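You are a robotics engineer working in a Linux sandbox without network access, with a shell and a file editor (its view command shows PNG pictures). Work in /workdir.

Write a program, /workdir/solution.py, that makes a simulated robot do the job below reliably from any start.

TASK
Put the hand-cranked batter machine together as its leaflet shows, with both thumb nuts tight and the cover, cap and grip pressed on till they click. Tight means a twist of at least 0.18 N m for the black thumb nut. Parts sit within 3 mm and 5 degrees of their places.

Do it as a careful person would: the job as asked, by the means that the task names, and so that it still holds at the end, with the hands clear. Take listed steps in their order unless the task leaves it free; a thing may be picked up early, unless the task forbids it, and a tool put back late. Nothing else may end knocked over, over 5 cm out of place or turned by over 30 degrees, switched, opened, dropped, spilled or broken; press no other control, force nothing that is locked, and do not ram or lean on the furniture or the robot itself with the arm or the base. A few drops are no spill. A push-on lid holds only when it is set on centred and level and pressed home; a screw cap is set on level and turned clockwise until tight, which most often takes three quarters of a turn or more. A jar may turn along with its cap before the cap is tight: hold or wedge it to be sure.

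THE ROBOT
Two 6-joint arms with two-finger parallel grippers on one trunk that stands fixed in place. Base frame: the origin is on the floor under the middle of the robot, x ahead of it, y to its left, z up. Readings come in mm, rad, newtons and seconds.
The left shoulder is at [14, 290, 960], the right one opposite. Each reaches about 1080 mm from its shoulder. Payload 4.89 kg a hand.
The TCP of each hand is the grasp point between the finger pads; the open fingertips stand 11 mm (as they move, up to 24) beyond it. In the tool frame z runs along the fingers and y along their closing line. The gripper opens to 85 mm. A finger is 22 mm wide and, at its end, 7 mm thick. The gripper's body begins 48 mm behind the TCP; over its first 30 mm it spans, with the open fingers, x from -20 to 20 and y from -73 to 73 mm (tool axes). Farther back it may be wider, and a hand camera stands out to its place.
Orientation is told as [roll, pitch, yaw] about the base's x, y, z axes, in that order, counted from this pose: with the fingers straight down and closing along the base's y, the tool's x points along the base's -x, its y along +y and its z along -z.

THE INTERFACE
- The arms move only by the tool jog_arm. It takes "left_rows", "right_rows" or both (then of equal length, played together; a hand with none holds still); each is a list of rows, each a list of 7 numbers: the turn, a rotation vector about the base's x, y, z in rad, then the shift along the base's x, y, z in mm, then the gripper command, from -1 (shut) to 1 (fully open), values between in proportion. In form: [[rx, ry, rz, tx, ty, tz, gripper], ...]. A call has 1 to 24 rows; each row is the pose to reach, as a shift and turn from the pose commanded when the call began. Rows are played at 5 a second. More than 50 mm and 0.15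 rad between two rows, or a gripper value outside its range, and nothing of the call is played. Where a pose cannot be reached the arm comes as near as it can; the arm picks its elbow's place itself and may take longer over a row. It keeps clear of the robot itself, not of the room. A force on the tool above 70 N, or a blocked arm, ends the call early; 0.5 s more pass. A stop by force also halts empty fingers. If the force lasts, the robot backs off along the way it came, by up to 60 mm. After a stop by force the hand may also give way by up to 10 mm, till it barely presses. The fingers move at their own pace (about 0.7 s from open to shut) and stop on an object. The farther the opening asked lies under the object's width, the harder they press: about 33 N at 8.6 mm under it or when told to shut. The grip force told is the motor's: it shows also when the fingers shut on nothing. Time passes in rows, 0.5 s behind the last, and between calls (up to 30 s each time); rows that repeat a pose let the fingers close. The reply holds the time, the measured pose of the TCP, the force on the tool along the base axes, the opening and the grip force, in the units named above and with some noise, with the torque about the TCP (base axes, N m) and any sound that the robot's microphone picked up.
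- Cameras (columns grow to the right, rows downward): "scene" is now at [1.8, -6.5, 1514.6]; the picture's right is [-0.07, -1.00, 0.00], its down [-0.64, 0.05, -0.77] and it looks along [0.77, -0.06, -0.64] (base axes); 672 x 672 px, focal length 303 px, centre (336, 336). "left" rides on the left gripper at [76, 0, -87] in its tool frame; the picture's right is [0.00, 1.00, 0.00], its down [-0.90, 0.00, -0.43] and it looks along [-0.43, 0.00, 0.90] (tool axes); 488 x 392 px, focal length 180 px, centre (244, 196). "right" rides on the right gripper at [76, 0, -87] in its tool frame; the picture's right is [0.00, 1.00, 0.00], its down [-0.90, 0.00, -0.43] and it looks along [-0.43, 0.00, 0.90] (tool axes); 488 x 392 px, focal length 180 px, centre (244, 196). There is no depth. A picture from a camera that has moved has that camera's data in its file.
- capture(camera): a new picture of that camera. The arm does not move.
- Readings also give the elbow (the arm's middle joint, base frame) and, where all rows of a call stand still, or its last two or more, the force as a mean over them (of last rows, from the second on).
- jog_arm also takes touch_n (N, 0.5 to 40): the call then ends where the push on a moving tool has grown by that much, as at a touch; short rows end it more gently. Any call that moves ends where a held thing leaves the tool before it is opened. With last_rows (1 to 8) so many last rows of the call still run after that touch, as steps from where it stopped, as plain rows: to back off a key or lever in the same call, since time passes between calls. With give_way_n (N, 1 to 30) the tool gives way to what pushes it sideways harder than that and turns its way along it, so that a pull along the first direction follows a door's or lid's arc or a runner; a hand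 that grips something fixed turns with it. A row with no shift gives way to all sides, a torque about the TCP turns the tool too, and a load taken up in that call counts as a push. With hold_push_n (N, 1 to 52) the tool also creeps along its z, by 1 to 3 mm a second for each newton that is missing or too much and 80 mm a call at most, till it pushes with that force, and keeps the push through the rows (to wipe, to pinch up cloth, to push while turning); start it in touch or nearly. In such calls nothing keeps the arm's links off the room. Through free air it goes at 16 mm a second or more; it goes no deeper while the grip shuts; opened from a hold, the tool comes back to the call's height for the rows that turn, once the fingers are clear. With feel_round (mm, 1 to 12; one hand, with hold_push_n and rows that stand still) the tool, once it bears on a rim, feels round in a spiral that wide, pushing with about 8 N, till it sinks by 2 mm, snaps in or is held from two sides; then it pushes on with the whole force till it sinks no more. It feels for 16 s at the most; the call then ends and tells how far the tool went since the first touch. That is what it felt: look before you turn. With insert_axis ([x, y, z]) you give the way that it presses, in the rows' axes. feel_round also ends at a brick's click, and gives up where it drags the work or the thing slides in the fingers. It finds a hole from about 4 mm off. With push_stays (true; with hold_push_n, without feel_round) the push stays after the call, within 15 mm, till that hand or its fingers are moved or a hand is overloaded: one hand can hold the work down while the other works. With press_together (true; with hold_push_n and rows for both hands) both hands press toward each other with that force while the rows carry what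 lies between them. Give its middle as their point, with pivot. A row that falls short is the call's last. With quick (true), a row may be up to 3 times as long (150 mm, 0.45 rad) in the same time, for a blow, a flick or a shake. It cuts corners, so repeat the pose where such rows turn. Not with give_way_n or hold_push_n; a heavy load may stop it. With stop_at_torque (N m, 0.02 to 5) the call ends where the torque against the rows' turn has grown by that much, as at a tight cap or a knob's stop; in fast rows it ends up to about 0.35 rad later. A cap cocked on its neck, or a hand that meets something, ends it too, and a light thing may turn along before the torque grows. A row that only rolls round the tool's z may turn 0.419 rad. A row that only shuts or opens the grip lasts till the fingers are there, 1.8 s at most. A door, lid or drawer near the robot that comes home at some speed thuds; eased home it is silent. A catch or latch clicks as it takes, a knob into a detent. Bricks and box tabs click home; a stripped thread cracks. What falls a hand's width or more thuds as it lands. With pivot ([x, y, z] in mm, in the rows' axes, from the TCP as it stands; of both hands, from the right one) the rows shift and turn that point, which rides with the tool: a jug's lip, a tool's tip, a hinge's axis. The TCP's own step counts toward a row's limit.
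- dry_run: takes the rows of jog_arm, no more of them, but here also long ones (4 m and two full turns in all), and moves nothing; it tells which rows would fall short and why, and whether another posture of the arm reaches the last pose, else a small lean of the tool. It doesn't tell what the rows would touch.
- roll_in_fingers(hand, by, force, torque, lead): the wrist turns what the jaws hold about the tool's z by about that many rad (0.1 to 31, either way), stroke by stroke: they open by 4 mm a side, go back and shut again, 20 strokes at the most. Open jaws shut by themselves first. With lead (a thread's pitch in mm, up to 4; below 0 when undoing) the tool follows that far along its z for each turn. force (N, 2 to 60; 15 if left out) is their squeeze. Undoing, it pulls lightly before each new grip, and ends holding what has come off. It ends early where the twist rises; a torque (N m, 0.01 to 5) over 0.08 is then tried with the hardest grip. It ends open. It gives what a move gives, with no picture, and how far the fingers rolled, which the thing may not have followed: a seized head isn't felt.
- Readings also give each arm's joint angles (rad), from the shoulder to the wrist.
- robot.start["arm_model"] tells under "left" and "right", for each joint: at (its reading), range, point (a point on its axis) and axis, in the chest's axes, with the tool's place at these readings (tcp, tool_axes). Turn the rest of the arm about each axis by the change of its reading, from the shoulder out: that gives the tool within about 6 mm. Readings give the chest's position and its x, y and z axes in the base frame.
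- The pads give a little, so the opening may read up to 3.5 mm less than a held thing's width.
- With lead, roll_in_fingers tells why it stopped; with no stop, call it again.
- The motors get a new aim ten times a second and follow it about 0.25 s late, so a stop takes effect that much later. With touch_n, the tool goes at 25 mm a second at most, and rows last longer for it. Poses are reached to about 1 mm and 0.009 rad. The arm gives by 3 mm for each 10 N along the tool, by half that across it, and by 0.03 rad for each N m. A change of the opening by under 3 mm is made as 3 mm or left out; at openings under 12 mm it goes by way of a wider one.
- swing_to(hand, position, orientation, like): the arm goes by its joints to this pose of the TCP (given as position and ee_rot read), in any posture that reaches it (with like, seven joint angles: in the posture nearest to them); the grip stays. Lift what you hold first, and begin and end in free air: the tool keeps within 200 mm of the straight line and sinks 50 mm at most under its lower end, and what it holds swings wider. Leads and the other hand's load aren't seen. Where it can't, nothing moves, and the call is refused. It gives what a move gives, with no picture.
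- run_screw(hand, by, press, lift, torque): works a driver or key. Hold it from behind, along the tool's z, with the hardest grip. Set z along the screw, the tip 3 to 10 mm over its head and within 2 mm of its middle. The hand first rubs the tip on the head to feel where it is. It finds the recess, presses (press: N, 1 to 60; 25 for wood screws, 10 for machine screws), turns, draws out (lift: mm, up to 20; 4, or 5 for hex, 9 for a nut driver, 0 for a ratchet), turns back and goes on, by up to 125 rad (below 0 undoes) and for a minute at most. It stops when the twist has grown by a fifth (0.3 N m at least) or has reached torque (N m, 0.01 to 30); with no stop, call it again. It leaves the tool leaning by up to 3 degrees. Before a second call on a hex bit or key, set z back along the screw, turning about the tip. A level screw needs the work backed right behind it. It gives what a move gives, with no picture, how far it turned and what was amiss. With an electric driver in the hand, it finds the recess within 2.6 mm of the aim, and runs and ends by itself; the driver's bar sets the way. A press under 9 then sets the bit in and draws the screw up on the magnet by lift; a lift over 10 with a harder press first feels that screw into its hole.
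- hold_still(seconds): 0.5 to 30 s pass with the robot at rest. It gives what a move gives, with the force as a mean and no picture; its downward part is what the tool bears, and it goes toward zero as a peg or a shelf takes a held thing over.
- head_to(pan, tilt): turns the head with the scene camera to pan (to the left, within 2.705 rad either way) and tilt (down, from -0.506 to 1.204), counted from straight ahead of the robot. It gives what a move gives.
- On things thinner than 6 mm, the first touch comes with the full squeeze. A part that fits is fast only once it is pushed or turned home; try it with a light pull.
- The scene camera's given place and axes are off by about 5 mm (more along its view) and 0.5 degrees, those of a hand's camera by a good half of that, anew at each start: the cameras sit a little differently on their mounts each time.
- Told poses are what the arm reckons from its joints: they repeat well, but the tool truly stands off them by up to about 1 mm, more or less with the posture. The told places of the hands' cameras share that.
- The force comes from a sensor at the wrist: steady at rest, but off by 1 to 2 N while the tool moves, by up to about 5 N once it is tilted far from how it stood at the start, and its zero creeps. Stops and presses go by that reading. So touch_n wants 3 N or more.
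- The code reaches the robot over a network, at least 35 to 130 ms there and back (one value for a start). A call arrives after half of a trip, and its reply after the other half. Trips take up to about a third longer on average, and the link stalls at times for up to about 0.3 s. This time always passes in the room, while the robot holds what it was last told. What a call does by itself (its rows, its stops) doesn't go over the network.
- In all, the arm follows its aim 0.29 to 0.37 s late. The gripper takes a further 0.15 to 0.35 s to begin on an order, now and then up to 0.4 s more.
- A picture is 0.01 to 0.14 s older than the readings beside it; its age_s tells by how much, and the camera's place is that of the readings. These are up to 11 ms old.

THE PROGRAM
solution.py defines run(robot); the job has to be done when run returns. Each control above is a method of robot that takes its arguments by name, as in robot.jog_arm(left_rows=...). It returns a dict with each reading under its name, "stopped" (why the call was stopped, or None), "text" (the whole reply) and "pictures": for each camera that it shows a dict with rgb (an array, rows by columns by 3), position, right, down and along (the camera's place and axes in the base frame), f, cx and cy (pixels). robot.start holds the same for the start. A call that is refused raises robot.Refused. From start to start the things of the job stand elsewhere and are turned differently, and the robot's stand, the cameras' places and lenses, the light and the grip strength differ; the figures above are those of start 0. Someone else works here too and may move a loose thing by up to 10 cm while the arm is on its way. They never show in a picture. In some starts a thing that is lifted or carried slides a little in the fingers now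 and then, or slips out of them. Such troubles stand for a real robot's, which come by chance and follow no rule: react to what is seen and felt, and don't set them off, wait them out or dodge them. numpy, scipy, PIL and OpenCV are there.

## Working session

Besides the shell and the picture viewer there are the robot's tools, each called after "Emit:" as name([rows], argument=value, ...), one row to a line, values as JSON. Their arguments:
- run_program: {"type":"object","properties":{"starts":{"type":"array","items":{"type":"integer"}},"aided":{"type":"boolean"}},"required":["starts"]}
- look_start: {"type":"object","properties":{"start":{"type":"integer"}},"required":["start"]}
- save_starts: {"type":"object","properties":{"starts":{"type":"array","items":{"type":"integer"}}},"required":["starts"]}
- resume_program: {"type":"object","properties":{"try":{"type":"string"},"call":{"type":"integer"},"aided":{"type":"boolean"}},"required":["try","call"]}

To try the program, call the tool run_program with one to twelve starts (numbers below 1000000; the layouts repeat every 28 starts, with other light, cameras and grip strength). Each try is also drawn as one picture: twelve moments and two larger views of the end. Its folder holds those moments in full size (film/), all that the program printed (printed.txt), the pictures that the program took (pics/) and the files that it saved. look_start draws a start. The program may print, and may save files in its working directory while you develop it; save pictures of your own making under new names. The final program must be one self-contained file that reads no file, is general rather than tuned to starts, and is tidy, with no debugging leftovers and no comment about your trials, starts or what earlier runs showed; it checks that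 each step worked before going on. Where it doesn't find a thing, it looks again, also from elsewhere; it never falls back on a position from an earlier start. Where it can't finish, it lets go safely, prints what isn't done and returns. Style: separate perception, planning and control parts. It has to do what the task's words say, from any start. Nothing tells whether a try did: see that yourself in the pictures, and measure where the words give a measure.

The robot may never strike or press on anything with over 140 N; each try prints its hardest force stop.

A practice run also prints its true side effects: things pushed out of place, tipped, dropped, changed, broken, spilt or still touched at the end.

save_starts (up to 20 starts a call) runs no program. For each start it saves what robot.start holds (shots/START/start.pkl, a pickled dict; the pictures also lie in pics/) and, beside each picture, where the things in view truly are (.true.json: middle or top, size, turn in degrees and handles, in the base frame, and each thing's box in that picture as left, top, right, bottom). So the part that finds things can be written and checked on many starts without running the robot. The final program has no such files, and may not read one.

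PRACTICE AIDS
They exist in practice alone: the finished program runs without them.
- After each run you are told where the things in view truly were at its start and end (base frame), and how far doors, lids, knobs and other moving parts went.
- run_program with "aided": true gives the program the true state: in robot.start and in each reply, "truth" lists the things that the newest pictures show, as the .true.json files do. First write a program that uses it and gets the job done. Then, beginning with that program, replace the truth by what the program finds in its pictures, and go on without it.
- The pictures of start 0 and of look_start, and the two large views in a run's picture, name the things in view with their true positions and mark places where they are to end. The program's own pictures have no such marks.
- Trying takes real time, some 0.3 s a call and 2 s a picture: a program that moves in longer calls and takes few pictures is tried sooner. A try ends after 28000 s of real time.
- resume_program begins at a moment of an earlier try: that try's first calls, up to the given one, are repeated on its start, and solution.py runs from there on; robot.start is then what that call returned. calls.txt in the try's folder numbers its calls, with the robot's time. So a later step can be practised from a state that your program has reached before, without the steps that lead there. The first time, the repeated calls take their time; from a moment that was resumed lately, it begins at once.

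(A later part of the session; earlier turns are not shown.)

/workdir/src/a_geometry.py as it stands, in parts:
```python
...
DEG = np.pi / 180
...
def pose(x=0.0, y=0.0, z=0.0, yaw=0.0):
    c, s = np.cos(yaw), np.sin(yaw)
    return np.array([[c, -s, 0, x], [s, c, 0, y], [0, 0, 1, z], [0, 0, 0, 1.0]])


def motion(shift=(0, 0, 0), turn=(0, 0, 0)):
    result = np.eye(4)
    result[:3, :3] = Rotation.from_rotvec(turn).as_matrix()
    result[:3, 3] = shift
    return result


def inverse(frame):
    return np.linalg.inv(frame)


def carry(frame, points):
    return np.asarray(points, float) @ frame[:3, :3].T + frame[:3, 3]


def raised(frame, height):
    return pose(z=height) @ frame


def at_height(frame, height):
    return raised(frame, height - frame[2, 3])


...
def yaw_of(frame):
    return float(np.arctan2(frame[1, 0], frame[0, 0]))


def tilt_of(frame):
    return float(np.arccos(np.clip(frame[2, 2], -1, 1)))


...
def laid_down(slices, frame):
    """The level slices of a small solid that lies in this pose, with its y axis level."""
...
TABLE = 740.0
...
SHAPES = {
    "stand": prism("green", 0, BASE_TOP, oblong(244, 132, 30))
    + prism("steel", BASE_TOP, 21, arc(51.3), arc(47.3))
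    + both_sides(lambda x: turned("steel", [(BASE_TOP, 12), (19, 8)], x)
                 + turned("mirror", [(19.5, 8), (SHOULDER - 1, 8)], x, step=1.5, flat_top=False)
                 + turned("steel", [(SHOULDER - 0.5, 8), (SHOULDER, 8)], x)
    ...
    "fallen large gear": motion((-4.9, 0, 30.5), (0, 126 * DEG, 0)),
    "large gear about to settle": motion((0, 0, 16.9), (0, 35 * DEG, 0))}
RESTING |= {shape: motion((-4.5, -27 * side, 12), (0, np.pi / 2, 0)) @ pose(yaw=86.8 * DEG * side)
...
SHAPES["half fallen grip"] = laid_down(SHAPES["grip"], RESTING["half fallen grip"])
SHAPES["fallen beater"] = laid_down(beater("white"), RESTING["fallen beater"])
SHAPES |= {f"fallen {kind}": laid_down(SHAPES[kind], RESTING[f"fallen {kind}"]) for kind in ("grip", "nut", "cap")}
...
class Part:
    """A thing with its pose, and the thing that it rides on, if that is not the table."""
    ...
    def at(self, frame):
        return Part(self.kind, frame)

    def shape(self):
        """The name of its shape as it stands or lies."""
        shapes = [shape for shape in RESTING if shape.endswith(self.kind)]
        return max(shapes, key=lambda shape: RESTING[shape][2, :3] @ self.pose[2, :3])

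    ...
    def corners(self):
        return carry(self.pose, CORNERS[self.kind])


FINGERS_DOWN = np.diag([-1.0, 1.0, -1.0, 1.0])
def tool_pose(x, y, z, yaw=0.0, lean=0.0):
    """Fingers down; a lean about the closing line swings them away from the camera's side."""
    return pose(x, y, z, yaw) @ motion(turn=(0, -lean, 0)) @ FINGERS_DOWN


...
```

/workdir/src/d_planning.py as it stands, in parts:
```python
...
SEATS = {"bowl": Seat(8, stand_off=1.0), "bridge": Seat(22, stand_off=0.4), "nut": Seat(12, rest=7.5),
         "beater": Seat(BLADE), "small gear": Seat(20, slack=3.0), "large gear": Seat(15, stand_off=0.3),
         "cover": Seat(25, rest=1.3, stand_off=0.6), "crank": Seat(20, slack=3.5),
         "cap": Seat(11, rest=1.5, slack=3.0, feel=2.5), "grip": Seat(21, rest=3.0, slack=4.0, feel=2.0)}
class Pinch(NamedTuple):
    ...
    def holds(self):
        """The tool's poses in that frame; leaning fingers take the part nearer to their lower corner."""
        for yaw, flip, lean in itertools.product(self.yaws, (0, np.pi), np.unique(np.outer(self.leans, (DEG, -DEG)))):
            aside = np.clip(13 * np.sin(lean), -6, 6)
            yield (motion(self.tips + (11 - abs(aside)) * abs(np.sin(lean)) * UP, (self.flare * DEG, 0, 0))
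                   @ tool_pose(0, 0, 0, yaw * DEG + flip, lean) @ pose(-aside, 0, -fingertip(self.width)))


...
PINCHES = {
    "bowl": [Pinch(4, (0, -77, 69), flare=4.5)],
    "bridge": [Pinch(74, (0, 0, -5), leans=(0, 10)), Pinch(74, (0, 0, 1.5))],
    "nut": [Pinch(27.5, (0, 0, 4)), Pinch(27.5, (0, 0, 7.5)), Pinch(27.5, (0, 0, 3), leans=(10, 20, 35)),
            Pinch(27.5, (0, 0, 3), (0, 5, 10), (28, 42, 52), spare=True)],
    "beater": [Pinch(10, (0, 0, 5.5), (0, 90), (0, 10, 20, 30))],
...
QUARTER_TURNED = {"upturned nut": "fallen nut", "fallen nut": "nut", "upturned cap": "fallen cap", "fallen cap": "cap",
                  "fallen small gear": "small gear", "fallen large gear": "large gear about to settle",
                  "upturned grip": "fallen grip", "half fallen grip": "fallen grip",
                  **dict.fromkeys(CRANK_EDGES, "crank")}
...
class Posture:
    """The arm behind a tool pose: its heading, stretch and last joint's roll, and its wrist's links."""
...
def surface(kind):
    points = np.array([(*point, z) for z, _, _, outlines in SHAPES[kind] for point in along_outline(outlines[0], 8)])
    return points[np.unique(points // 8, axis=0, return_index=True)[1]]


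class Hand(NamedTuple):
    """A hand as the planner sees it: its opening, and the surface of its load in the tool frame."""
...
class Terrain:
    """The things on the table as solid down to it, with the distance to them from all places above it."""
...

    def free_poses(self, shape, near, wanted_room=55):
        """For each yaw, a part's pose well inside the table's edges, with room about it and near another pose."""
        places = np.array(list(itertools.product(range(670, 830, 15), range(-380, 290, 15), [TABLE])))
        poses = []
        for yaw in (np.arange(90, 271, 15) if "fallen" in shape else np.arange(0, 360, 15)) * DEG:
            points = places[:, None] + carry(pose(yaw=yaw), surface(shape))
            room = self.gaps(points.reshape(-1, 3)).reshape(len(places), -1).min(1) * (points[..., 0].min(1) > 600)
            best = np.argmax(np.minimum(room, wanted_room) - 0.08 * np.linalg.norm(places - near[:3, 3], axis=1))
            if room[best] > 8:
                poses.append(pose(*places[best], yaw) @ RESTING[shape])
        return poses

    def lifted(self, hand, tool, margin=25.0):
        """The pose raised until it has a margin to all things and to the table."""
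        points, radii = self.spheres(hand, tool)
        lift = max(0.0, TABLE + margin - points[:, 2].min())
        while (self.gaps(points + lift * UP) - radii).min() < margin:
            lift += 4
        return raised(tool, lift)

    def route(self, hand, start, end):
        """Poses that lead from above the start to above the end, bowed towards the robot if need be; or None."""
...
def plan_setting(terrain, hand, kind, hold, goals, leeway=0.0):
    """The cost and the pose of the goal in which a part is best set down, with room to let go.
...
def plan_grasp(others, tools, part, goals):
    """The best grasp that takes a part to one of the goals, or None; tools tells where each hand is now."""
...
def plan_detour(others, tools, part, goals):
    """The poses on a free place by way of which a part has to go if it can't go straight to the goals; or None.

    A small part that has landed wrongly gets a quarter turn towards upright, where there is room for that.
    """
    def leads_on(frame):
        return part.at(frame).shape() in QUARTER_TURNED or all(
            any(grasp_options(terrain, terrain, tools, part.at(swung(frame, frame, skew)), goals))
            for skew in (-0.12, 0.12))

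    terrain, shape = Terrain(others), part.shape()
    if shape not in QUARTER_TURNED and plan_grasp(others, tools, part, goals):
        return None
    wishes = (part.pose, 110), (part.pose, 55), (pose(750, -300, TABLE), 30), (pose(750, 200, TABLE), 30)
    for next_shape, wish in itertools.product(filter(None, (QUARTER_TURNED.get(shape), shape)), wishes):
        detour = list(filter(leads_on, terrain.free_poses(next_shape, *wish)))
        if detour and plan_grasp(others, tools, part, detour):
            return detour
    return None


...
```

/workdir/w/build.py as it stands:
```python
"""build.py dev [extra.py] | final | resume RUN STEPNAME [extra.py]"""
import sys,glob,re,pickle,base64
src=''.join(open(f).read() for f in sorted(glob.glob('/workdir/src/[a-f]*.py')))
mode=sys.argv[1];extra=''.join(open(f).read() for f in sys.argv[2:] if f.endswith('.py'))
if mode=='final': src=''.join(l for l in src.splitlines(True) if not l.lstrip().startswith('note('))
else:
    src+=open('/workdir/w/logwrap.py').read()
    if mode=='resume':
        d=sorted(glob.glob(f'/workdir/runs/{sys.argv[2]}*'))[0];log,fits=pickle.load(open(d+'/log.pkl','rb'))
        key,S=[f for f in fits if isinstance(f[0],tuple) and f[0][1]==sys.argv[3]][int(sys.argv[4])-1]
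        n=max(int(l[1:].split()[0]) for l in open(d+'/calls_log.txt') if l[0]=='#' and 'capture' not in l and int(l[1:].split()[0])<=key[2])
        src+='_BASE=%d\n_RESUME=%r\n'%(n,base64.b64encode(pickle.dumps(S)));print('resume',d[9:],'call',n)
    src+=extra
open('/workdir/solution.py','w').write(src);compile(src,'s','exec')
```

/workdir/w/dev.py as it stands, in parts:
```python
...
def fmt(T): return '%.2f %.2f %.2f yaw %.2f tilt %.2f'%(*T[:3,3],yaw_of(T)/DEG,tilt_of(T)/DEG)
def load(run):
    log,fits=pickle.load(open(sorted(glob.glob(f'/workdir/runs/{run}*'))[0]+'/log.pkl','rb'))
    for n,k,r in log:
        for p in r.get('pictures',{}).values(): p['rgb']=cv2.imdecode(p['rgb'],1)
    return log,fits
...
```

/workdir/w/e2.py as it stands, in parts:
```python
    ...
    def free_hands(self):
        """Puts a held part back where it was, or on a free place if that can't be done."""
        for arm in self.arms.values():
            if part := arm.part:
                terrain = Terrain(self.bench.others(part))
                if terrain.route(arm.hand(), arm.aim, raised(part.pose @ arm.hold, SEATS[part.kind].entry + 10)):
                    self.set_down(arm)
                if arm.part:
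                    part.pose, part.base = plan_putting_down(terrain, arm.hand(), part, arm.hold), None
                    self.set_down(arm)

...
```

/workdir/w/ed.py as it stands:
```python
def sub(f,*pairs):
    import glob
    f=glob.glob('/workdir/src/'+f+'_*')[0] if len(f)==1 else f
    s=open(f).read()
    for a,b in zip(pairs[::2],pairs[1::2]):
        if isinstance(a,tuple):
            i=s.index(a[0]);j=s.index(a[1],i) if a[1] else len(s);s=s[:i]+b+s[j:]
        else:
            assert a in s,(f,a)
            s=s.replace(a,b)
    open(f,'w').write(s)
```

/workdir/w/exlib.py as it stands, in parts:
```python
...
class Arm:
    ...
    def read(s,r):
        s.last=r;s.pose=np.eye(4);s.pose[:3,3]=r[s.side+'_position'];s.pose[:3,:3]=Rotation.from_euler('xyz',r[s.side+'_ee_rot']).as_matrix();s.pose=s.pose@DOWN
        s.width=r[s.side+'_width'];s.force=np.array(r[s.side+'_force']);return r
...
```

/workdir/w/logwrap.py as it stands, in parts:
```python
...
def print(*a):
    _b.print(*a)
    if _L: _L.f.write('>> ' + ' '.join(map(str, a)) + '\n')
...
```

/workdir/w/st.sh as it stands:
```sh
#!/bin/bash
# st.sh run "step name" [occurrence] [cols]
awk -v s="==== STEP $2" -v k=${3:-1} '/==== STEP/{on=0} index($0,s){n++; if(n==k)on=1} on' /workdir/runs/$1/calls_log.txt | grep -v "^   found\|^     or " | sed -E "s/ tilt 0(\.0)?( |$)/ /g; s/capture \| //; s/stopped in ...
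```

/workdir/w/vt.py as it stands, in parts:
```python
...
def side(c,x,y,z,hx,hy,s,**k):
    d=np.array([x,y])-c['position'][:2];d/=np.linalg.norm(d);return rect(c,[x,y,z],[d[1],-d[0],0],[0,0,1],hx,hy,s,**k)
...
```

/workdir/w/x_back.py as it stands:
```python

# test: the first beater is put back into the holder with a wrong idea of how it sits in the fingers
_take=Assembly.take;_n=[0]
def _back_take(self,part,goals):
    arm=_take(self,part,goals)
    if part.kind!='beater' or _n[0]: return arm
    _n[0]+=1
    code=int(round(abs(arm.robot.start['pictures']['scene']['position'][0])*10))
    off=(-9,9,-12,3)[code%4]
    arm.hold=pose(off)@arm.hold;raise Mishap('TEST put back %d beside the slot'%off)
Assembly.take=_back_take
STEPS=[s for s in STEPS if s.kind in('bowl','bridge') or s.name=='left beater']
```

Emit:
run_program(starts=[308,309,310,311,312,313], aided=true)

```text
start 308: the program ran to its end; ended at 329 s after 116 calls; force stops 0; side effects: none; picture: runs/056_start308/film.png
truly, at the start (base frame, mm): batter machine stand middle [790.0, -27.0, 813.0], turned -84.0 degrees; enamel batter bowl middle [708.0, 271.0, 786.0], turned -113.0 degrees; gear bridge middle [933.0, 213.0, 762.0], turned -92.0 degrees; paddle beater middle [917.0, -322.0, 809.0], turned -112.0 degrees; small gear middle [679.0, -235.0, 746.0], turned -64.0 degrees; paddle beater middle [887.0, -397.0, 809.0], turned -112.0 degrees; small gear middle [853.0, -212.0, 746.0], turned -83.0 degrees; large gear middle [645.0, -322.0, 764.0], turned -113.0 degrees; crank arm middle [658.0, 107.0, 755.0], turned -77.0 degrees; black thumb nut middle [649.0, 5.0, 748.0], turned -107.0 degrees; black thumb nut middle [670.0, -82.0, 748.0], turned -91.0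 degrees; gear cover middle [758.0, -367.0, 754.0], turned -90.0 degrees; red hub cap middle [904.0, -98.0, 747.0], turned -92.0 degrees; wooden crank grip middle [658.0, -161.0, 758.0], turned -108.0 degrees; beater holder middle [902.0, -360.0, 792.0], turned -112.0 degrees; samovar urn middle [786.0, -695.0, 796.0], turned -90.0 degrees
truly, at the end (base frame, mm): batter machine stand middle [790.0, -27.0, 813.0], turned -84.0 degrees; enamel batter bowl middle [790.0, -27.0, 802.0], turned -155.0 degrees; gear bridge middle [791.0, -27.0, 874.0], turned -84.0 degrees; paddle beater middle [787.0, 14.0, 839.0], turned 96.0 degrees; small gear middle [679.0, -235.0, 746.0], turned -64.0 degrees; paddle beater middle [887.0, -397.0, 809.0], turned -112.0 degrees; small gear middle [853.0, -212.0, 746.0], turned -83.0 degrees; large gear middle [645.0, -322.0, 764.0], turned -113.0 degrees; crank arm middle [658.0, 107.0, 755.0], turned -77.0 degrees; black thumb nut middle [649.0, 5.0, 748.0], turned -107.0 degrees; black thumb nut middle [670.0, -82.0, 748.0], turned -91.0 degrees; gear cover middle [758.0, -367.0, 754.0], turned -90.0 degrees; wooden crank grip middle [658.0, -161.0, 758.0], turned -108.0 degrees
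bowl: it isn't where it was
left beater: TEST put back -12 beside the slot
The batter machine is together.

start 309: the program ran to its end; ended at 1556 s after 393 calls; force stops 0; side effects: none; picture: runs/056_start309/film.png
truly, at the start (base frame, mm): batter machine stand middle [790.0, -32.0, 813.0], turned -110.0 degrees; enamel batter bowl middle [738.0, 290.0, 786.0], turned -77.0 degrees; gear bridge middle [908.0, 252.0, 762.0], turned -88.0 degrees; paddle beater middle [936.0, -300.0, 809.0], turned -112.0 degrees; small gear middle [624.0, -194.0, 746.0], turned -70.0 degrees; paddle beater middle [906.0, -375.0, 809.0], turned -112.0 degrees; small gear middle [688.0, -209.0, 746.0], turned -89.0 degrees; large gear middle [667.0, -301.0, 764.0], turned -107.0 degrees; crank arm middle [639.0, 118.0, 755.0], turned -88.0 degrees; black thumb nut middle [649.0, 20.0, 748.0], turned -91.0 degrees; black thumb nut middle [650.0, -47.0, 748.0], turned -107.0 degrees; gear cover middle [798.0, -376.0, 754.0], turned -93.0 degrees; wooden crank grip middle [646.0, -124.0, 758.0], turned -82.0 degrees; samovar urn middle [786.0, -695.0, 796.0], turned -90.0 degrees; beater holder middle [921.0, -338.0, 792.0], turned -112.0 degrees
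truly, at the end (base frame, mm): batter machine stand middle [790.0, -32.0, 813.0], turned -110.0 degrees; enamel batter bowl middle [790.0, -32.0, 802.0], turned -129.0 degrees; gear bridge middle [791.0, -32.0, 874.0], turned -110.0 degrees; paddle beater middle [735.0, 258.0, 798.0], turned -45.0 degrees; small gear middle [624.0, -194.0, 746.0], turned -70.0 degrees; paddle beater middle [906.0, -375.0, 809.0], turned -112.0 degrees; small gear middle [688.0, -209.0, 746.0], turned -89.0 degrees; large gear middle [667.0, -301.0, 764.0], turned -107.0 degrees; crank arm middle [639.0, 118.0, 755.0], turned -88.0 degrees; black thumb nut middle [649.0, 20.0, 748.0], turned -91.0 degrees; black thumb nut middle [650.0, -47.0, 748.0], turned -107.0 degrees; gear cover middle [798.0, -376.0, 754.0], turned -93.0 degrees; red hub cap middle [932.0, -149.0, 747.0], turned -86.0 degrees; wooden crank grip middle [646.0, -124.0, 758.0], turned -82.0 degrees
left beater: TEST put back -12 beside the slot
left beater: the fingers didn't close on it as they should
left beater: it isn't where it was
left beater: it isn't where it was
left beater: it isn't where it was
left beater: it isn't where it was
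left beater: it isn't where it was
left beater: it isn't where it was
Stopped: the left beater failed 8 times
Not done: left beater

start 310: the program ran to its end; ended at 155 s after 61 calls; force stops 0; side effects: cm beater1 is still touched; picture: runs/056_start310/film.png
truly, at the start (base frame, mm): batter machine stand middle [800.0, -39.0, 813.0], turned -85.0 degrees; enamel batter bowl middle [728.0, 260.0, 786.0], turned -88.0 degrees; gear bridge middle [909.0, 251.0, 762.0], turned -103.0 degrees; paddle beater middle [901.0, -312.0, 809.0], turned -97.0 degrees; small gear middle [668.0, -221.0, 746.0], turned -90.0 degrees; paddle beater middle [892.0, -393.0, 809.0], turned -97.0 degrees; small gear middle [739.0, -236.0, 746.0], turned -96.0 degrees; large gear middle [638.0, -296.0, 764.0], turned -74.0 degrees; crank arm middle [635.0, 121.0, 755.0], turned -110.0 degrees; black thumb nut middle [619.0, 9.0, 748.0], turned -114.0 degrees; black thumb nut middle [676.0, -71.0, 748.0], turned -81.0 degrees; gear cover middle [729.0, -376.0, 754.0], turned -86.0 degrees; red hub cap middle [696.0, -147.0, 747.0], turned -100.0 degrees; wooden crank grip middle [642.0, -154.0, 758.0], turned -114.0 degrees; beater holder middle [897.0, -353.0, 792.0], turned -97.0 degrees; drying rest middle [909.0, 251.0, 746.0], turned -103.0 degrees
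truly, at the end (base frame, mm): batter machine stand middle [800.0, -39.0, 813.0], turned -85.0 degrees; enamel batter bowl middle [799.0, -40.0, 802.0], turned -157.0 degrees; gear bridge middle [801.0, -40.0, 874.0], turned -85.0 degrees; paddle beater middle [900.0, -321.0, 924.0], turned -97.0 degrees; small gear middle [668.0, -221.0, 746.0], turned -90.0 degrees; paddle beater middle [892.0, -393.0, 809.0], turned -97.0 degrees; small gear middle [739.0, -236.0, 746.0], turned -96.0 degrees; large gear middle [638.0, -296.0, 764.0], turned -74.0 degrees; crank arm middle [635.0, 121.0, 755.0], turned -110.0 degrees; black thumb nut middle [619.0, 9.0, 748.0], turned -114.0 degrees; black thumb nut middle [676.0, -71.0, 748.0], turned -81.0 degrees; gear cover middle [729.0, -376.0, 754.0], turned -86.0 degrees; red hub cap middle [696.0, -147.0, 747.0], turned -100.0 degrees; wooden crank grip middle [642.0, -154.0, 758.0], turned -114.0 degrees; beater holder middle [897.0, -352.0, 792.0], turned -97.0 degrees; batter machine leaflet middle [1117.0, -55.0, 873.0], turned -82.0 degrees
left beater: TEST put back 9 beside the slot
left beater: there is no way there
left beater: there is no way there
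left beater: there is no way there
left beater: there is no way there
left beater: there is no way there
left beater: there is no way there
left beater: there is no way there
Stopped: the left beater failed 8 times
Stopped: there is no way there
Not done: left beater

start 311: the program ran to its end; ended at 1539 s after 405 calls; force stops 0; side effects: none; picture: runs/056_start311/film.png
truly, at the start (base frame, mm): batter machine stand middle [756.0, -25.0, 813.0], turned -90.0 degrees; enamel batter bowl middle [687.0, 260.0, 786.0], turned -100.0 degrees; gear bridge middle [890.0, 253.0, 762.0], turned -72.0 degrees; paddle beater middle [998.0, -322.0, 809.0], turned -90.0 degrees; small gear middle [652.0, -190.0, 746.0], turned -75.0 degrees; paddle beater middle [998.0, -403.0, 809.0], turned -90.0 degrees; small gear middle [744.0, -205.0, 746.0], turned -75.0 degrees; large gear middle [680.0, -329.0, 764.0], turned -114.0 degrees; crank arm middle [642.0, 109.0, 755.0], turned -68.0 degrees; black thumb nut middle [653.0, 19.0, 748.0], turned -101.0 degrees; black thumb nut middle [626.0, -71.0, 748.0], turned -86.0 degrees; gear cover middle [895.0, -255.0, 754.0], turned -81.0 degrees; red hub cap middle [885.0, -142.0, 747.0], turned -73.0 degrees; wooden crank grip middle [633.0, -130.0, 758.0], turned -82.0 degrees; beater holder middle [998.0, -362.0, 792.0], turned -90.0 degrees; samovar urn middle [786.0, -695.0, 796.0], turned -90.0 degrees
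truly, at the end (base frame, mm): batter machine stand middle [756.0, -25.0, 813.0], turned -90.0 degrees; enamel batter bowl middle [756.0, -25.0, 802.0], turned -132.0 degrees; gear bridge middle [756.0, -24.0, 874.0], turned -90.0 degrees; paddle beater middle [803.0, -369.0, 798.0], turned -89.0 degrees; small gear middle [652.0, -190.0, 746.0], turned -75.0 degrees; paddle beater middle [998.0, -403.0, 809.0], turned -90.0 degrees; small gear middle [744.0, -205.0, 746.0], turned -75.0 degrees; large gear middle [680.0, -329.0, 764.0], turned -114.0 degrees; crank arm middle [642.0, 109.0, 755.0], turned -68.0 degrees; black thumb nut middle [653.0, 19.0, 748.0], turned -101.0 degrees; black thumb nut middle [626.0, -71.0, 748.0], turned -86.0 degrees; gear cover middle [895.0, -255.0, 754.0], turned -81.0 degrees; red hub cap middle [885.0, -142.0, 747.0], turned -73.0 degrees; wooden crank grip middle [633.0, -130.0, 758.0], turned -82.0 degrees
bowl: it isn't where it was
left beater: TEST put back -12 beside the slot
left beater: it isn't where it was
left beater: it isn't where it was
left beater: it isn't where it was
left beater: it isn't where it was
left beater: it isn't where it was
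left beater: it isn't where it was
left beater: it isn't where it was
Stopped: the left beater failed 8 times
Not done: left beater

start 312: the program ran to its end; ended at 275 s after 96 calls; force stops 0; side effects: none; picture: runs/056_start312/film.png
truly, at the start (base frame, mm): batter machine stand middle [772.0, -30.0, 813.0], turned -77.0 degrees; enamel batter bowl middle [706.0, 231.0, 786.0], turned -74.0 degrees; gear bridge middle [875.0, 263.0, 762.0], turned -90.0 degrees; paddle beater middle [976.0, -289.0, 809.0], turned -88.0 degrees; small gear middle [640.0, -183.0, 746.0], turned -69.0 degrees; paddle beater middle [978.0, -370.0, 809.0], turned -88.0 degrees; small gear middle [700.0, -230.0, 746.0], turned -77.0 degrees; large gear middle [674.0, -339.0, 764.0], turned -107.0 degrees; crank arm middle [619.0, 74.0, 755.0], turned -79.0 degrees; black thumb nut middle [651.0, -6.0, 748.0], turned -92.0 degrees; black thumb nut middle [634.0, -66.0, 748.0], turned -77.0 degrees; gear cover middle [833.0, -305.0, 754.0], turned -93.0 degrees; wooden crank grip middle [638.0, -116.0, 758.0], turned -82.0 degrees; samovar urn middle [786.0, -695.0, 796.0], turned -90.0 degrees; beater holder middle [977.0, -330.0, 792.0], turned -88.0 degrees
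truly, at the end (base frame, mm): batter machine stand middle [772.0, -30.0, 813.0], turned -77.0 degrees; enamel batter bowl middle [773.0, -30.0, 802.0], turned -94.0 degrees; gear bridge middle [773.0, -30.0, 874.0], turned -77.0 degrees; paddle beater middle [764.0, 10.0, 839.0], turned -76.0 degrees; small gear middle [640.0, -183.0, 746.0], turned -69.0 degrees; paddle beater middle [978.0, -370.0, 809.0], turned -88.0 degrees; small gear middle [700.0, -230.0, 746.0], turned -77.0 degrees; large gear middle [674.0, -339.0, 764.0], turned -107.0 degrees; crank arm middle [619.0, 74.0, 755.0], turned -79.0 degrees; black thumb nut middle [651.0, -6.0, 748.0], turned -92.0 degrees; black thumb nut middle [634.0, -66.0, 748.0], turned -77.0 degrees; gear cover middle [833.0, -305.0, 754.0], turned -93.0 degrees; red hub cap middle [923.0, -205.0, 747.0], turned -71.0 degrees; wooden crank grip middle [638.0, -116.0, 758.0], turned -82.0 degrees
left beater: TEST put back 3 beside the slot
The batter machine is together.

start 313: the program ran to its end; ended at 1374 s after 366 calls; force stops 0; side effects: none; picture: runs/056_start313/film.png
truly, at the start (base frame, mm): batter machine stand middle [765.0, -35.0, 813.0], turned -81.0 degrees; enamel batter bowl middle [690.0, 238.0, 786.0], turned -93.0 degrees; gear bridge middle [903.0, 259.0, 762.0], turned -107.0 degrees; paddle beater middle [944.0, -342.0, 809.0], turned -84.0 degrees; small gear middle [635.0, -203.0, 746.0], turned -93.0 degrees; paddle beater middle [953.0, -423.0, 809.0], turned -84.0 degrees; small gear middle [696.0, -208.0, 746.0], turned -80.0 degrees; large gear middle [641.0, -295.0, 764.0], turned -69.0 degrees; crank arm middle [650.0, 87.0, 755.0], turned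 -89.0 degrees; black thumb nut middle [638.0, 9.0, 748.0], turned -94.0 degrees; black thumb nut middle [628.0, -60.0, 748.0], turned -88.0 degrees; gear cover middle [773.0, -319.0, 754.0], turned -62.0 degrees; red hub cap middle [922.0, -187.0, 747.0], turned -85.0 degrees; wooden crank grip middle [641.0, -156.0, 758.0], turned -86.0 degrees; drying rest middle [903.0, 259.0, 746.0], turned -107.0 degrees
truly, at the end (base frame, mm): batter machine stand middle [765.0, -35.0, 813.0], turned -81.0 degrees; enamel batter bowl middle [766.0, -34.0, 802.0], turned -114.0 degrees; gear bridge middle [765.0, -34.0, 874.0], turned -81.0 degrees; paddle beater middle [719.0, 228.0, 798.0], turned -60.0 degrees; small gear middle [635.0, -203.0, 746.0], turned -93.0 degrees; paddle beater middle [953.0, -423.0, 809.0], turned -84.0 degrees; small gear middle [696.0, -208.0, 746.0], turned -80.0 degrees; large gear middle [641.0, -295.0, 764.0], turned -69.0 degrees; crank arm middle [650.0, 87.0, 755.0], turned -89.0 degrees; black thumb nut middle [638.0, 9.0, 748.0], turned -94.0 degrees; black thumb nut middle [628.0, -60.0, 748.0], turned -88.0 degrees; gear cover middle [773.0, -319.0, 754.0], turned -62.0 degrees; red hub cap middle [922.0, -187.0, 747.0], turned -85.0 degrees; wooden crank grip middle [641.0, -156.0, 758.0], turned -86.0 degrees
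left beater: it slipped out of the fingers
left beater: TEST put back 9 beside the slot
left beater: it isn't where it was
left beater: it isn't where it was
left beater: it isn't where it was
left beater: it isn't where it was
left beater: it isn't where it was
left beater: it isn't where it was
Stopped: the left beater failed 8 times
Not done: left beater
```

```bash
cd /workdir; bash w/st.sh 056_start310 "left beater" 2 170; cat > w/t72.py <<'E'
exec(open('w/dev.py').read())
log,fits=load('056_start310')
S=[f for f in fits if isinstance(f[0],tuple) and f[0][1]=='left beater'][2][1]
parts=[Part(k,T) for k,T,b in S['parts']];a=S['arms']['right'];part=parts[a['part']];hold=a['hold']
r=log[-1][2];aim=motion(r['right_position'],Rotation.from_euler('xyz',r['right_ee_rot']).as_rotvec())@FINGERS_DOWN
terrain=Terrain([p for p in parts if p is not part]);hand=Hand('right',9.9,carry(inverse(hold),surface('beater')))
if __name__=='__main__':
    end=raised(part.pose@hold,102);print(fmt(aim@FINGERS_DOWN),'->',fmt(end@FINGERS_DOWN))
    for t in (aim,end,terrain.lifted(hand,end),terrain.lifted(hand,end,14),at_height(end,1030)):
        P=Posture('right',t);print(fmt(t@FINGERS_DOWN),P.reachable,P.stretch,P.roll)
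E
python w/t72.py
```

```text
 ==== STEP left beater
#57 r3 p 898.1,-321.2,977.8 r 0.002,-0.174,-0.126 F -0.1,0,-0.4 Tz-0.02 w9.9 
#58 r24 touch_=5.0 p 898,-321.1,968.3 r 0.002,-0.174,-0.124 F 0.9,0,0.2 Tz-0.01 w9.9 {'touch'}
#59 r4 hold_p=8.0 feel_r=4.0 p 897.9,-320.9,967.3 r 0,-0.185,-0.14 F 1.4,-0.9,6.8 Tz-0.01 w9.9 {'the right tool went since the first touc': [0.0, -0.1, -1.0]}
#60 r2 p 898,-321.4,967.4 r 0,-0.18,-0.131 F 1.1,0.2,3.3 Tz-0.02 w9.9 
#61 r5 touch_=12.0 p 897.5,-321.4,990.5 r -0.002,-0.176,-0.131 F 0.7,0.1,-0.6 Tz-0.02 w9.9 
>> left beater: there is no way there
>> left beater: there is no way there
>> left beater: there is no way there
>> left beater: there is no way there
>> left beater: there is no way there
>> left beater: there is no way there
>> left beater: there is no way there
>> Stopped: the left beater failed 8 times
>> Stopped: there is no way there
>> Not done: left beater
 real time 259 cpu 62 rss 561
897.50 -321.40 990.50 yaw -7.51 tilt 10.08 -> 730.00 250.00 966.58 yaw 90.00 tilt 0.00
897.50 -321.40 990.50 yaw -7.51 tilt 10.08 True 736.8557728098434 0.09252452690906952
730.00 250.00 966.58 yaw 90.00 tilt 0.00 False 874.090702454723 0.9272952180176216
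730.00 250.00 966.58 yaw 90.00 tilt 0.00 False 874.090702454723 0.9272952180176216
730.00 250.00 966.58 yaw 90.00 tilt 0.00 False 874.090702454723 0.9272952180176216
730.00 250.00 1030.00 yaw 90.00 tilt 0.00 False 894.1968463376326 0.9272952180176216
```

```bash
cd /workdir && cat > w/e3.py <<'E'
exec(open('w/ed.py').read())
sub('a','''    "large gear about to settle": motion((0, 0, 16.9), (0, 35 * DEG, 0))}''','''    "large gear about to settle": motion((0, 0, 16.9), (0, 35 * DEG, 0)),
    "beater about to fall": motion((27.5, 0, 72), (0, 40 * DEG, 0))}''',
'''SHAPES["fallen beater"] = laid_down(''','''SHAPES["fallen beater"] = SHAPES["beater about to fall"] = laid_down(''')
sub('d','''def free_poses(self, shape, near, wanted_room=55):''','''def free_poses(self, shape, near, wanted_room):''',
'''if "fallen" in shape else np.arange(0, 360, 15)''','''if "fall" in shape else np.arange(0, 360, 15)''',
'''    def lifted(self''','''    def free_places(self, shape, near):
        """Sets of such poses: on the roomiest places first, and then on tighter ones at either side."""
        for wish in (near, 110), (near, 55), (pose(750, -300, TABLE), 30), (pose(750, 200, TABLE), 30):
            yield self.free_poses(shape, *wish)

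    def lifted(self''',
('''    wishes = (part.pose, 110)''',None),'''    for next_shape in filter(None, (QUARTER_TURNED.get(shape), shape)):
        for frames in terrain.free_places(next_shape, part.pose):
            detour = list(filter(leads_on, frames))
            if detour and plan_grasp(others, tools, part, detour):
                return detour
    return None


def plan_putting_down(terrain, hand, tool, part, hold):
    """A pose for a held part on a free place that the hand can get to, or else right below it.

    The part is to lie as it lay before, or else as it hangs from the upright hand; a beater is to fall flat.
    """
    def hanging(frame):
        frame = tool_pose(*part.at(frame).corners().mean(0), yaw_of(frame @ hold @ FINGERS_DOWN)) @ inverse(hold)
        return raised(frame, TABLE - part.at(frame).corners()[:, 2].min())

    places = list(terrain.free_places("beater about to fall" if part.shape() == "beater" else part.shape(), part.pose))
    for goals in places + [list(map(hanging, frames)) for frames in places]:
        cost, frame = plan_setting(terrain, hand, part.kind, hold, goals)
        if cost < np.inf and terrain.route(hand, tool, raised(frame @ hold, SEATS[part.kind].entry + 10)):
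            return frame
    return hanging(tool @ inverse(hold))


''')
sub('f','plan_putting_down(terrain, arm.hand(), part, arm.hold), None','plan_putting_down(terrain, arm.hand(), arm.aim, part, arm.hold), None')
E
python w/e3.py; grep -n "free_poses\|\"fallen\" in" src/*.py; cat > w/t73.py <<'E'
exec(open('w/dev.py').read())
note=lambda*a:0
for d in sorted(glob.glob('runs/05[56]_*')):
    run=d[5:];log,fits=load(run)
    S=[f for f in fits if isinstance(f[0],tuple) and f[0][1]=='left beater'][0][1]
    parts=[Part(k,T) for k,T,b in S['parts']]
    for part in [p for p in parts if p.kind=='beater']:
      terrain=Terrain([p for p in parts if p is not part]);out=[]
      for hold in [h for h in PINCHES['beater'][0].holds()][:14]:
        aim=raised(part.pose@hold,107)
        if not Posture('right',aim).reachable or abs(yaw_of(aim@FINGERS_DOWN))>1: continue
        hand=Hand('right',9.9,carry(inverse(hold),surface('beater')))
        t=time.time();f=plan_putting_down(terrain,hand,aim,part,hold);out.append('%.0f,%.0f t%.0f/%.0f'%(*f[:2,3],tilt_of(f)/DEG,tilt_of(f@hold@FINGERS_DOWN)/DEG))
      print(run,'%.1fs'%(time.time()-t),' | '.join(out[::2]));break
E
python w/t73.py
```

```text
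src/d_planning.py:199:    def free_poses(self, shape, near, wanted_room):
src/d_planning.py:214:            yield self.free_poses(shape, *wish)
src/f_job.py:74:            reach = 20.0 if "fallen" in part.shape() else 8.0Traceback (most recent call last):
  File "/workdir/w/t73.py", line 14, in <module>
    print(run,'%.1fs'%(time.time()-t),' | '.join(out[::2]));break
                                   ^
NameError: name 't' is not defined
```

```bash
cd /workdir && sed -i 's/\.holds()\]\[:14\]/.holds()]/; s/abs(yaw_of(aim@FINGERS_DOWN))>1:/abs(yaw_of(aim@FINGERS_DOWN))>1.7:/; s/out\[::2\]/out[::3]/' w/t73.py && python w/t73.py
```

```text
055_start273 0.2s 658,280 t40/70 | 715,238 t40/40 | 658,273 t40/10 | 715,238 t40/44
055_start301 0.2s 658,280 t40/70 | 715,238 t40/40 | 658,273 t40/10 | 715,238 t40/44
055_start302 0.2s 651,261 t40/30 | 680,-375 t20/0 | 685,252 t40/41
055_start303 0.2s 708,253 t40/30 | 715,252 t40/41
055_start304 0.2s 754,-242 t30/0 | 753,253 t40/40 | 703,243 t40/10 | 721,251 t40/30 | 754,-230 t20/0 | 745,252 t40/41
055_start305 0.2s 808,-224 t30/0 | 670,252 t40/48
055_start306 0.2s 753,253 t40/50 | 702,235 t40/20 | 760,252 t40/41
055_start307 0.2s 745,252 t40/44
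056_start308 0.2s 736,266 t40/40 | 797,-269 t30/0 | 760,252 t40/44
056_start309 0.2s 805,-239 t10/0 | 745,252 t40/41
056_start310 0.2s 805,-314 t30/0 | 753,253 t40/40 | 736,266 t40/40 | 799,-257 t30/0 | 745,252 t40/44
056_start311 0.2s 798,-407 t40/44
056_start312 0.2s 700,252 t40/44
056_start313 0.2s 730,252 t40/41
```

```bash
cd /workdir && sed -i 's/off=(-9,9,-12,3)\[code%4\]/off=(-9,9,-12,11)[code%4]/' w/x_back.py && python w/build.py dev w/x_back.py
```

```text
(no output)
```

Emit:
run_program(starts=[309,310,311,312,313,314], aided=true)

```text
start 309: the program ran to its end; ended at 369 s after 118 calls; force stops 0; side effects: none; picture: runs/057_start309/film.png
truly, at the start (base frame, mm): batter machine stand middle [790.0, -32.0, 813.0], turned -110.0 degrees; enamel batter bowl middle [738.0, 290.0, 786.0], turned -77.0 degrees; gear bridge middle [908.0, 252.0, 762.0], turned -88.0 degrees; paddle beater middle [936.0, -300.0, 809.0], turned -112.0 degrees; small gear middle [624.0, -194.0, 746.0], turned -70.0 degrees; paddle beater middle [906.0, -375.0, 809.0], turned -112.0 degrees; small gear middle [688.0, -209.0, 746.0], turned -89.0 degrees; large gear middle [667.0, -301.0, 764.0], turned -107.0 degrees; crank arm middle [639.0, 118.0, 755.0], turned -88.0 degrees; black thumb nut middle [649.0, 20.0, 748.0], turned -91.0 degrees; black thumb nut middle [650.0, -47.0, 748.0], turned -107.0 degrees; gear cover middle [798.0, -376.0, 754.0], turned -93.0 degrees; wooden crank grip middle [646.0, -124.0, 758.0], turned -82.0 degrees; samovar urn middle [786.0, -695.0, 796.0], turned -90.0 degrees; beater holder middle [921.0, -338.0, 792.0], turned -112.0 degrees
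truly, at the end (base frame, mm): batter machine stand middle [790.0, -32.0, 813.0], turned -110.0 degrees; enamel batter bowl middle [790.0, -33.0, 802.0], turned -129.0 degrees; gear bridge middle [791.0, -32.0, 874.0], turned -110.0 degrees; paddle beater middle [804.0, 7.0, 839.0], turned -109.0 degrees; small gear middle [624.0, -194.0, 746.0], turned -70.0 degrees; paddle beater middle [906.0, -375.0, 809.0], turned -112.0 degrees; small gear middle [688.0, -209.0, 746.0], turned -89.0 degrees; large gear middle [667.0, -301.0, 764.0], turned -107.0 degrees; crank arm middle [639.0, 118.0, 755.0], turned -88.0 degrees; black thumb nut middle [649.0, 20.0, 748.0], turned -91.0 degrees; black thumb nut middle [650.0, -47.0, 748.0], turned -107.0 degrees; gear cover middle [798.0, -376.0, 754.0], turned -93.0 degrees; red hub cap middle [932.0, -149.0, 747.0], turned -86.0 degrees; wooden crank grip middle [646.0, -124.0, 758.0], turned -82.0 degrees
left beater: TEST put back -12 beside the slot
The batter machine is together.

start 310: the program ran to its end; ended at 1555 s after 421 calls; force stops 0; side effects: none; picture: runs/057_start310/film.png
truly, at the start (base frame, mm): batter machine stand middle [800.0, -39.0, 813.0], turned -85.0 degrees; enamel batter bowl middle [728.0, 260.0, 786.0], turned -88.0 degrees; gear bridge middle [909.0, 251.0, 762.0], turned -103.0 degrees; paddle beater middle [901.0, -312.0, 809.0], turned -97.0 degrees; small gear middle [668.0, -221.0, 746.0], turned -90.0 degrees; paddle beater middle [892.0, -393.0, 809.0], turned -97.0 degrees; small gear middle [739.0, -236.0, 746.0], turned -96.0 degrees; large gear middle [638.0, -296.0, 764.0], turned -74.0 degrees; crank arm middle [635.0, 121.0, 755.0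], turned -110.0 degrees; black thumb nut middle [619.0, 9.0, 748.0], turned -114.0 degrees; black thumb nut middle [676.0, -71.0, 748.0], turned -81.0 degrees; gear cover middle [729.0, -376.0, 754.0], turned -86.0 degrees; red hub cap middle [696.0, -147.0, 747.0], turned -100.0 degrees; wooden crank grip middle [642.0, -154.0, 758.0], turned -114.0 degrees; beater holder middle [897.0, -353.0, 792.0], turned -97.0 degrees; drying rest middle [909.0, 251.0, 746.0], turned -103.0 degrees
truly, at the end (base frame, mm): batter machine stand middle [800.0, -39.0, 813.0], turned -85.0 degrees; enamel batter bowl middle [799.0, -40.0, 802.0], turned -156.0 degrees; gear bridge middle [794.0, -41.0, 886.0], turned -82.0 degrees; paddle beater middle [793.0, 3.0, 855.0], turned -74.0 degrees; small gear middle [668.0, -221.0, 746.0], turned -90.0 degrees; paddle beater middle [892.0, -393.0, 809.0], turned -97.0 degrees; small gear middle [739.0, -236.0, 746.0], turned -96.0 degrees; large gear middle [638.0, -296.0, 764.0], turned -74.0 degrees; crank arm middle [635.0, 121.0, 755.0], turned -110.0 degrees; black thumb nut middle [619.0, 9.0, 748.0], turned -114.0 degrees; black thumb nut middle [676.0, -71.0, 748.0], turned -81.0 degrees; gear cover middle [729.0, -376.0, 754.0], turned -86.0 degrees; red hub cap middle [696.0, -147.0, 747.0], turned -100.0 degrees; wooden crank grip middle [642.0, -154.0, 758.0], turned -114.0 degrees
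left beater: TEST put back 9 beside the slot
left beater: it is stuck
left beater: the fingers met something on their way down
left beater: the fingers met something on their way down
left beater: the fingers met something on their way down
left beater: the fingers met something on their way down
left beater: the fingers met something on their way down
left beater: the fingers met something on their way down
Stopped: the left beater failed 8 times
Not done: left beater

start 311: the program ran to its end; ended at 346 s after 119 calls; force stops 0; side effects: none; picture: runs/057_start311/film.png
truly, at the start (base frame, mm): batter machine stand middle [756.0, -25.0, 813.0], turned -90.0 degrees; enamel batter bowl middle [687.0, 260.0, 786.0], turned -100.0 degrees; gear bridge middle [890.0, 253.0, 762.0], turned -72.0 degrees; paddle beater middle [998.0, -322.0, 809.0], turned -90.0 degrees; small gear middle [652.0, -190.0, 746.0], turned -75.0 degrees; paddle beater middle [998.0, -403.0, 809.0], turned -90.0 degrees; small gear middle [744.0, -205.0, 746.0], turned -75.0 degrees; large gear middle [680.0, -329.0, 764.0], turned -114.0 degrees; crank arm middle [642.0, 109.0, 755.0], turned -68.0 degrees; black thumb nut middle [653.0, 19.0, 748.0], turned -101.0 degrees; black thumb nut middle [626.0, -71.0, 748.0], turned -86.0 degrees; gear cover middle [895.0, -255.0, 754.0], turned -81.0 degrees; red hub cap middle [885.0, -142.0, 747.0], turned -73.0 degrees; wooden crank grip middle [633.0, -130.0, 758.0], turned -82.0 degrees; beater holder middle [998.0, -362.0, 792.0], turned -90.0 degrees; samovar urn middle [786.0, -695.0, 796.0], turned -90.0 degrees
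truly, at the end (base frame, mm): batter machine stand middle [756.0, -25.0, 813.0], turned -90.0 degrees; enamel batter bowl middle [756.0, -25.0, 802.0], turned -132.0 degrees; gear bridge middle [755.0, -25.0, 874.0], turned -90.0 degrees; paddle beater middle [755.0, 15.0, 839.0], turned -90.0 degrees; small gear middle [652.0, -190.0, 746.0], turned -75.0 degrees; paddle beater middle [998.0, -403.0, 809.0], turned -90.0 degrees; small gear middle [744.0, -205.0, 746.0], turned -75.0 degrees; large gear middle [680.0, -329.0, 764.0], turned -114.0 degrees; crank arm middle [642.0, 109.0, 755.0], turned -68.0 degrees; black thumb nut middle [653.0, 19.0, 748.0], turned -101.0 degrees; black thumb nut middle [626.0, -71.0, 748.0], turned -86.0 degrees; gear cover middle [895.0, -255.0, 754.0], turned -81.0 degrees; red hub cap middle [885.0, -142.0, 747.0], turned -73.0 degrees; wooden crank grip middle [633.0, -130.0, 758.0], turned -82.0 degrees
left beater: TEST put back -12 beside the slot
The batter machine is together.

start 312: the program ran to its end; ended at 744 s after 244 calls; force stops 0; side effects: none; picture: runs/057_start312/film.png
truly, at the start (base frame, mm): batter machine stand middle [772.0, -30.0, 813.0], turned -77.0 degrees; enamel batter bowl middle [706.0, 231.0, 786.0], turned -74.0 degrees; gear bridge middle [875.0, 263.0, 762.0], turned -90.0 degrees; paddle beater middle [976.0, -289.0, 809.0], turned -88.0 degrees; small gear middle [640.0, -183.0, 746.0], turned -69.0 degrees; paddle beater middle [978.0, -370.0, 809.0], turned -88.0 degrees; small gear middle [700.0, -230.0, 746.0], turned -77.0 degrees; large gear middle [674.0, -339.0, 764.0], turned -107.0 degrees; crank arm middle [619.0, 74.0, 755.0],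 turned -79.0 degrees; black thumb nut middle [651.0, -6.0, 748.0], turned -92.0 degrees; black thumb nut middle [634.0, -66.0, 748.0], turned -77.0 degrees; gear cover middle [833.0, -305.0, 754.0], turned -93.0 degrees; wooden crank grip middle [638.0, -116.0, 758.0], turned -82.0 degrees; samovar urn middle [786.0, -695.0, 796.0], turned -90.0 degrees; beater holder middle [977.0, -330.0, 792.0], turned -88.0 degrees
truly, at the end (base frame, mm): batter machine stand middle [772.0, -30.0, 813.0], turned -77.0 degrees; enamel batter bowl middle [773.0, -30.0, 802.0], turned -94.0 degrees; gear bridge middle [773.0, -30.0, 874.0], turned -77.0 degrees; paddle beater middle [765.0, 9.0, 839.0], turned -75.0 degrees; small gear middle [640.0, -183.0, 746.0], turned -69.0 degrees; paddle beater middle [978.0, -370.0, 809.0], turned -88.0 degrees; small gear middle [700.0, -230.0, 746.0], turned -77.0 degrees; large gear middle [674.0, -339.0, 764.0], turned -107.0 degrees; crank arm middle [619.0, 74.0, 755.0], turned -79.0 degrees; black thumb nut middle [651.0, -6.0, 748.0], turned -92.0 degrees; black thumb nut middle [634.0, -66.0, 748.0], turned -77.0 degrees; gear cover middle [833.0, -305.0, 754.0], turned -93.0 degrees; red hub cap middle [923.0, -205.0, 747.0], turned -71.0 degrees; wooden crank grip middle [638.0, -116.0, 758.0], turned -82.0 degrees
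left beater: it slipped out of the fingers
left beater: TEST put back 11 beside the slot
left beater: it doesn't go in
left beater: it doesn't go in
The batter machine is together.

start 313: the program ran to its end; ended at 452 s after 159 calls; force stops 0; side effects: none; picture: runs/057_start313/film.png
truly, at the start (base frame, mm): batter machine stand middle [765.0, -35.0, 813.0], turned -81.0 degrees; enamel batter bowl middle [690.0, 238.0, 786.0], turned -93.0 degrees; gear bridge middle [903.0, 259.0, 762.0], turned -107.0 degrees; paddle beater middle [944.0, -342.0, 809.0], turned -84.0 degrees; small gear middle [635.0, -203.0, 746.0], turned -93.0 degrees; paddle beater middle [953.0, -423.0, 809.0], turned -84.0 degrees; small gear middle [696.0, -208.0, 746.0], turned -80.0 degrees; large gear middle [641.0, -295.0, 764.0], turned -69.0 degrees; crank arm middle [650.0, 87.0, 755.0], turned -89.0 degrees; black thumb nut middle [638.0, 9.0, 748.0], turned -94.0 degrees; black thumb nut middle [628.0, -60.0, 748.0], turned -88.0 degrees; gear cover middle [773.0, -319.0, 754.0], turned -62.0 degrees; red hub cap middle [922.0, -187.0, 747.0], turned -85.0 degrees; wooden crank grip middle [641.0, -156.0, 758.0], turned -86.0 degrees; drying rest middle [903.0, 259.0, 746.0], turned -107.0 degrees
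truly, at the end (base frame, mm): batter machine stand middle [765.0, -35.0, 813.0], turned -81.0 degrees; enamel batter bowl middle [766.0, -34.0, 802.0], turned -100.0 degrees; gear bridge middle [765.0, -36.0, 874.0], turned -81.0 degrees; paddle beater middle [758.0, 4.0, 839.0], turned -81.0 degrees; small gear middle [635.0, -203.0, 746.0], turned -93.0 degrees; paddle beater middle [953.0, -423.0, 809.0], turned -84.0 degrees; small gear middle [696.0, -208.0, 746.0], turned -80.0 degrees; large gear middle [641.0, -295.0, 764.0], turned -69.0 degrees; crank arm middle [649.0, 87.0, 755.0], turned -89.0 degrees; black thumb nut middle [638.0, 9.0, 748.0], turned -94.0 degrees; black thumb nut middle [628.0, -60.0, 748.0], turned -88.0 degrees; gear cover middle [773.0, -319.0, 754.0], turned -62.0 degrees; red hub cap middle [922.0, -187.0, 747.0], turned -85.0 degrees; wooden crank grip middle [641.0, -156.0, 758.0], turned -86.0 degrees
bowl: it slipped out of the fingers
bridge: it slipped out of the fingers
left beater: TEST put back 9 beside the slot
The batter machine is together.

start 314: the program ran to its end; ended at 328 s after 115 calls; force stops 0; side effects: none; picture: runs/057_start314/film.png
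truly, at the start (base frame, mm): batter machine stand middle [763.0, -2.0, 813.0], turned -90.0 degrees; enamel batter bowl middle [709.0, 260.0, 786.0], turned -78.0 degrees; gear bridge middle [900.0, 213.0, 762.0], turned -92.0 degrees; paddle beater middle [881.0, -335.0, 809.0], turned -95.0 degrees; small gear middle [630.0, -199.0, 746.0], turned -82.0 degrees; paddle beater middle [875.0, -416.0, 809.0], turned -95.0 degrees; small gear middle [787.0, -164.0, 746.0], turned -89.0 degrees; large gear middle [685.0, -329.0, 764.0], turned -84.0 degrees; crank arm middle [613.0, 106.0, 755.0], turned -102.0 degrees; black thumb nut middle [654.0, -1.0, 748.0], turned -103.0 degrees; black thumb nut middle [653.0, -56.0, 748.0], turned -101.0 degrees; gear cover middle [898.0, -207.0, 754.0], turned -77.0 degrees; red hub cap middle [699.0, -242.0, 747.0], turned -122.0 degrees; wooden crank grip middle [605.0, -53.0, 758.0], turned -94.0 degrees; beater holder middle [878.0, -376.0, 792.0], turned -95.0 degrees; drying rest middle [900.0, 213.0, 746.0], turned -92.0 degrees
truly, at the end (base frame, mm): batter machine stand middle [763.0, -2.0, 813.0], turned -90.0 degrees; enamel batter bowl middle [763.0, -2.0, 802.0], turned -108.0 degrees; gear bridge middle [764.0, -2.0, 874.0], turned -90.0 degrees; paddle beater middle [763.0, 39.0, 839.0], turned -90.0 degrees; small gear middle [630.0, -199.0, 746.0], turned -82.0 degrees; paddle beater middle [875.0, -416.0, 809.0], turned -95.0 degrees; small gear middle [787.0, -164.0, 746.0], turned -89.0 degrees; large gear middle [685.0, -329.0, 764.0], turned -84.0 degrees; crank arm middle [613.0, 106.0, 755.0], turned -102.0 degrees; black thumb nut middle [654.0, -1.0, 748.0], turned -103.0 degrees; black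 thumb nut middle [653.0, -56.0, 748.0], turned -101.0 degrees; gear cover middle [898.0, -207.0, 754.0], turned -77.0 degrees; red hub cap middle [699.0, -242.0, 747.0], turned -122.0 degrees; wooden crank grip middle [605.0, -53.0, 758.0], turned -94.0 degrees; beater holder middle [878.0, -376.0, 792.0], turned -95.0 degrees
left beater: TEST put back 9 beside the slot
The batter machine is together.
```

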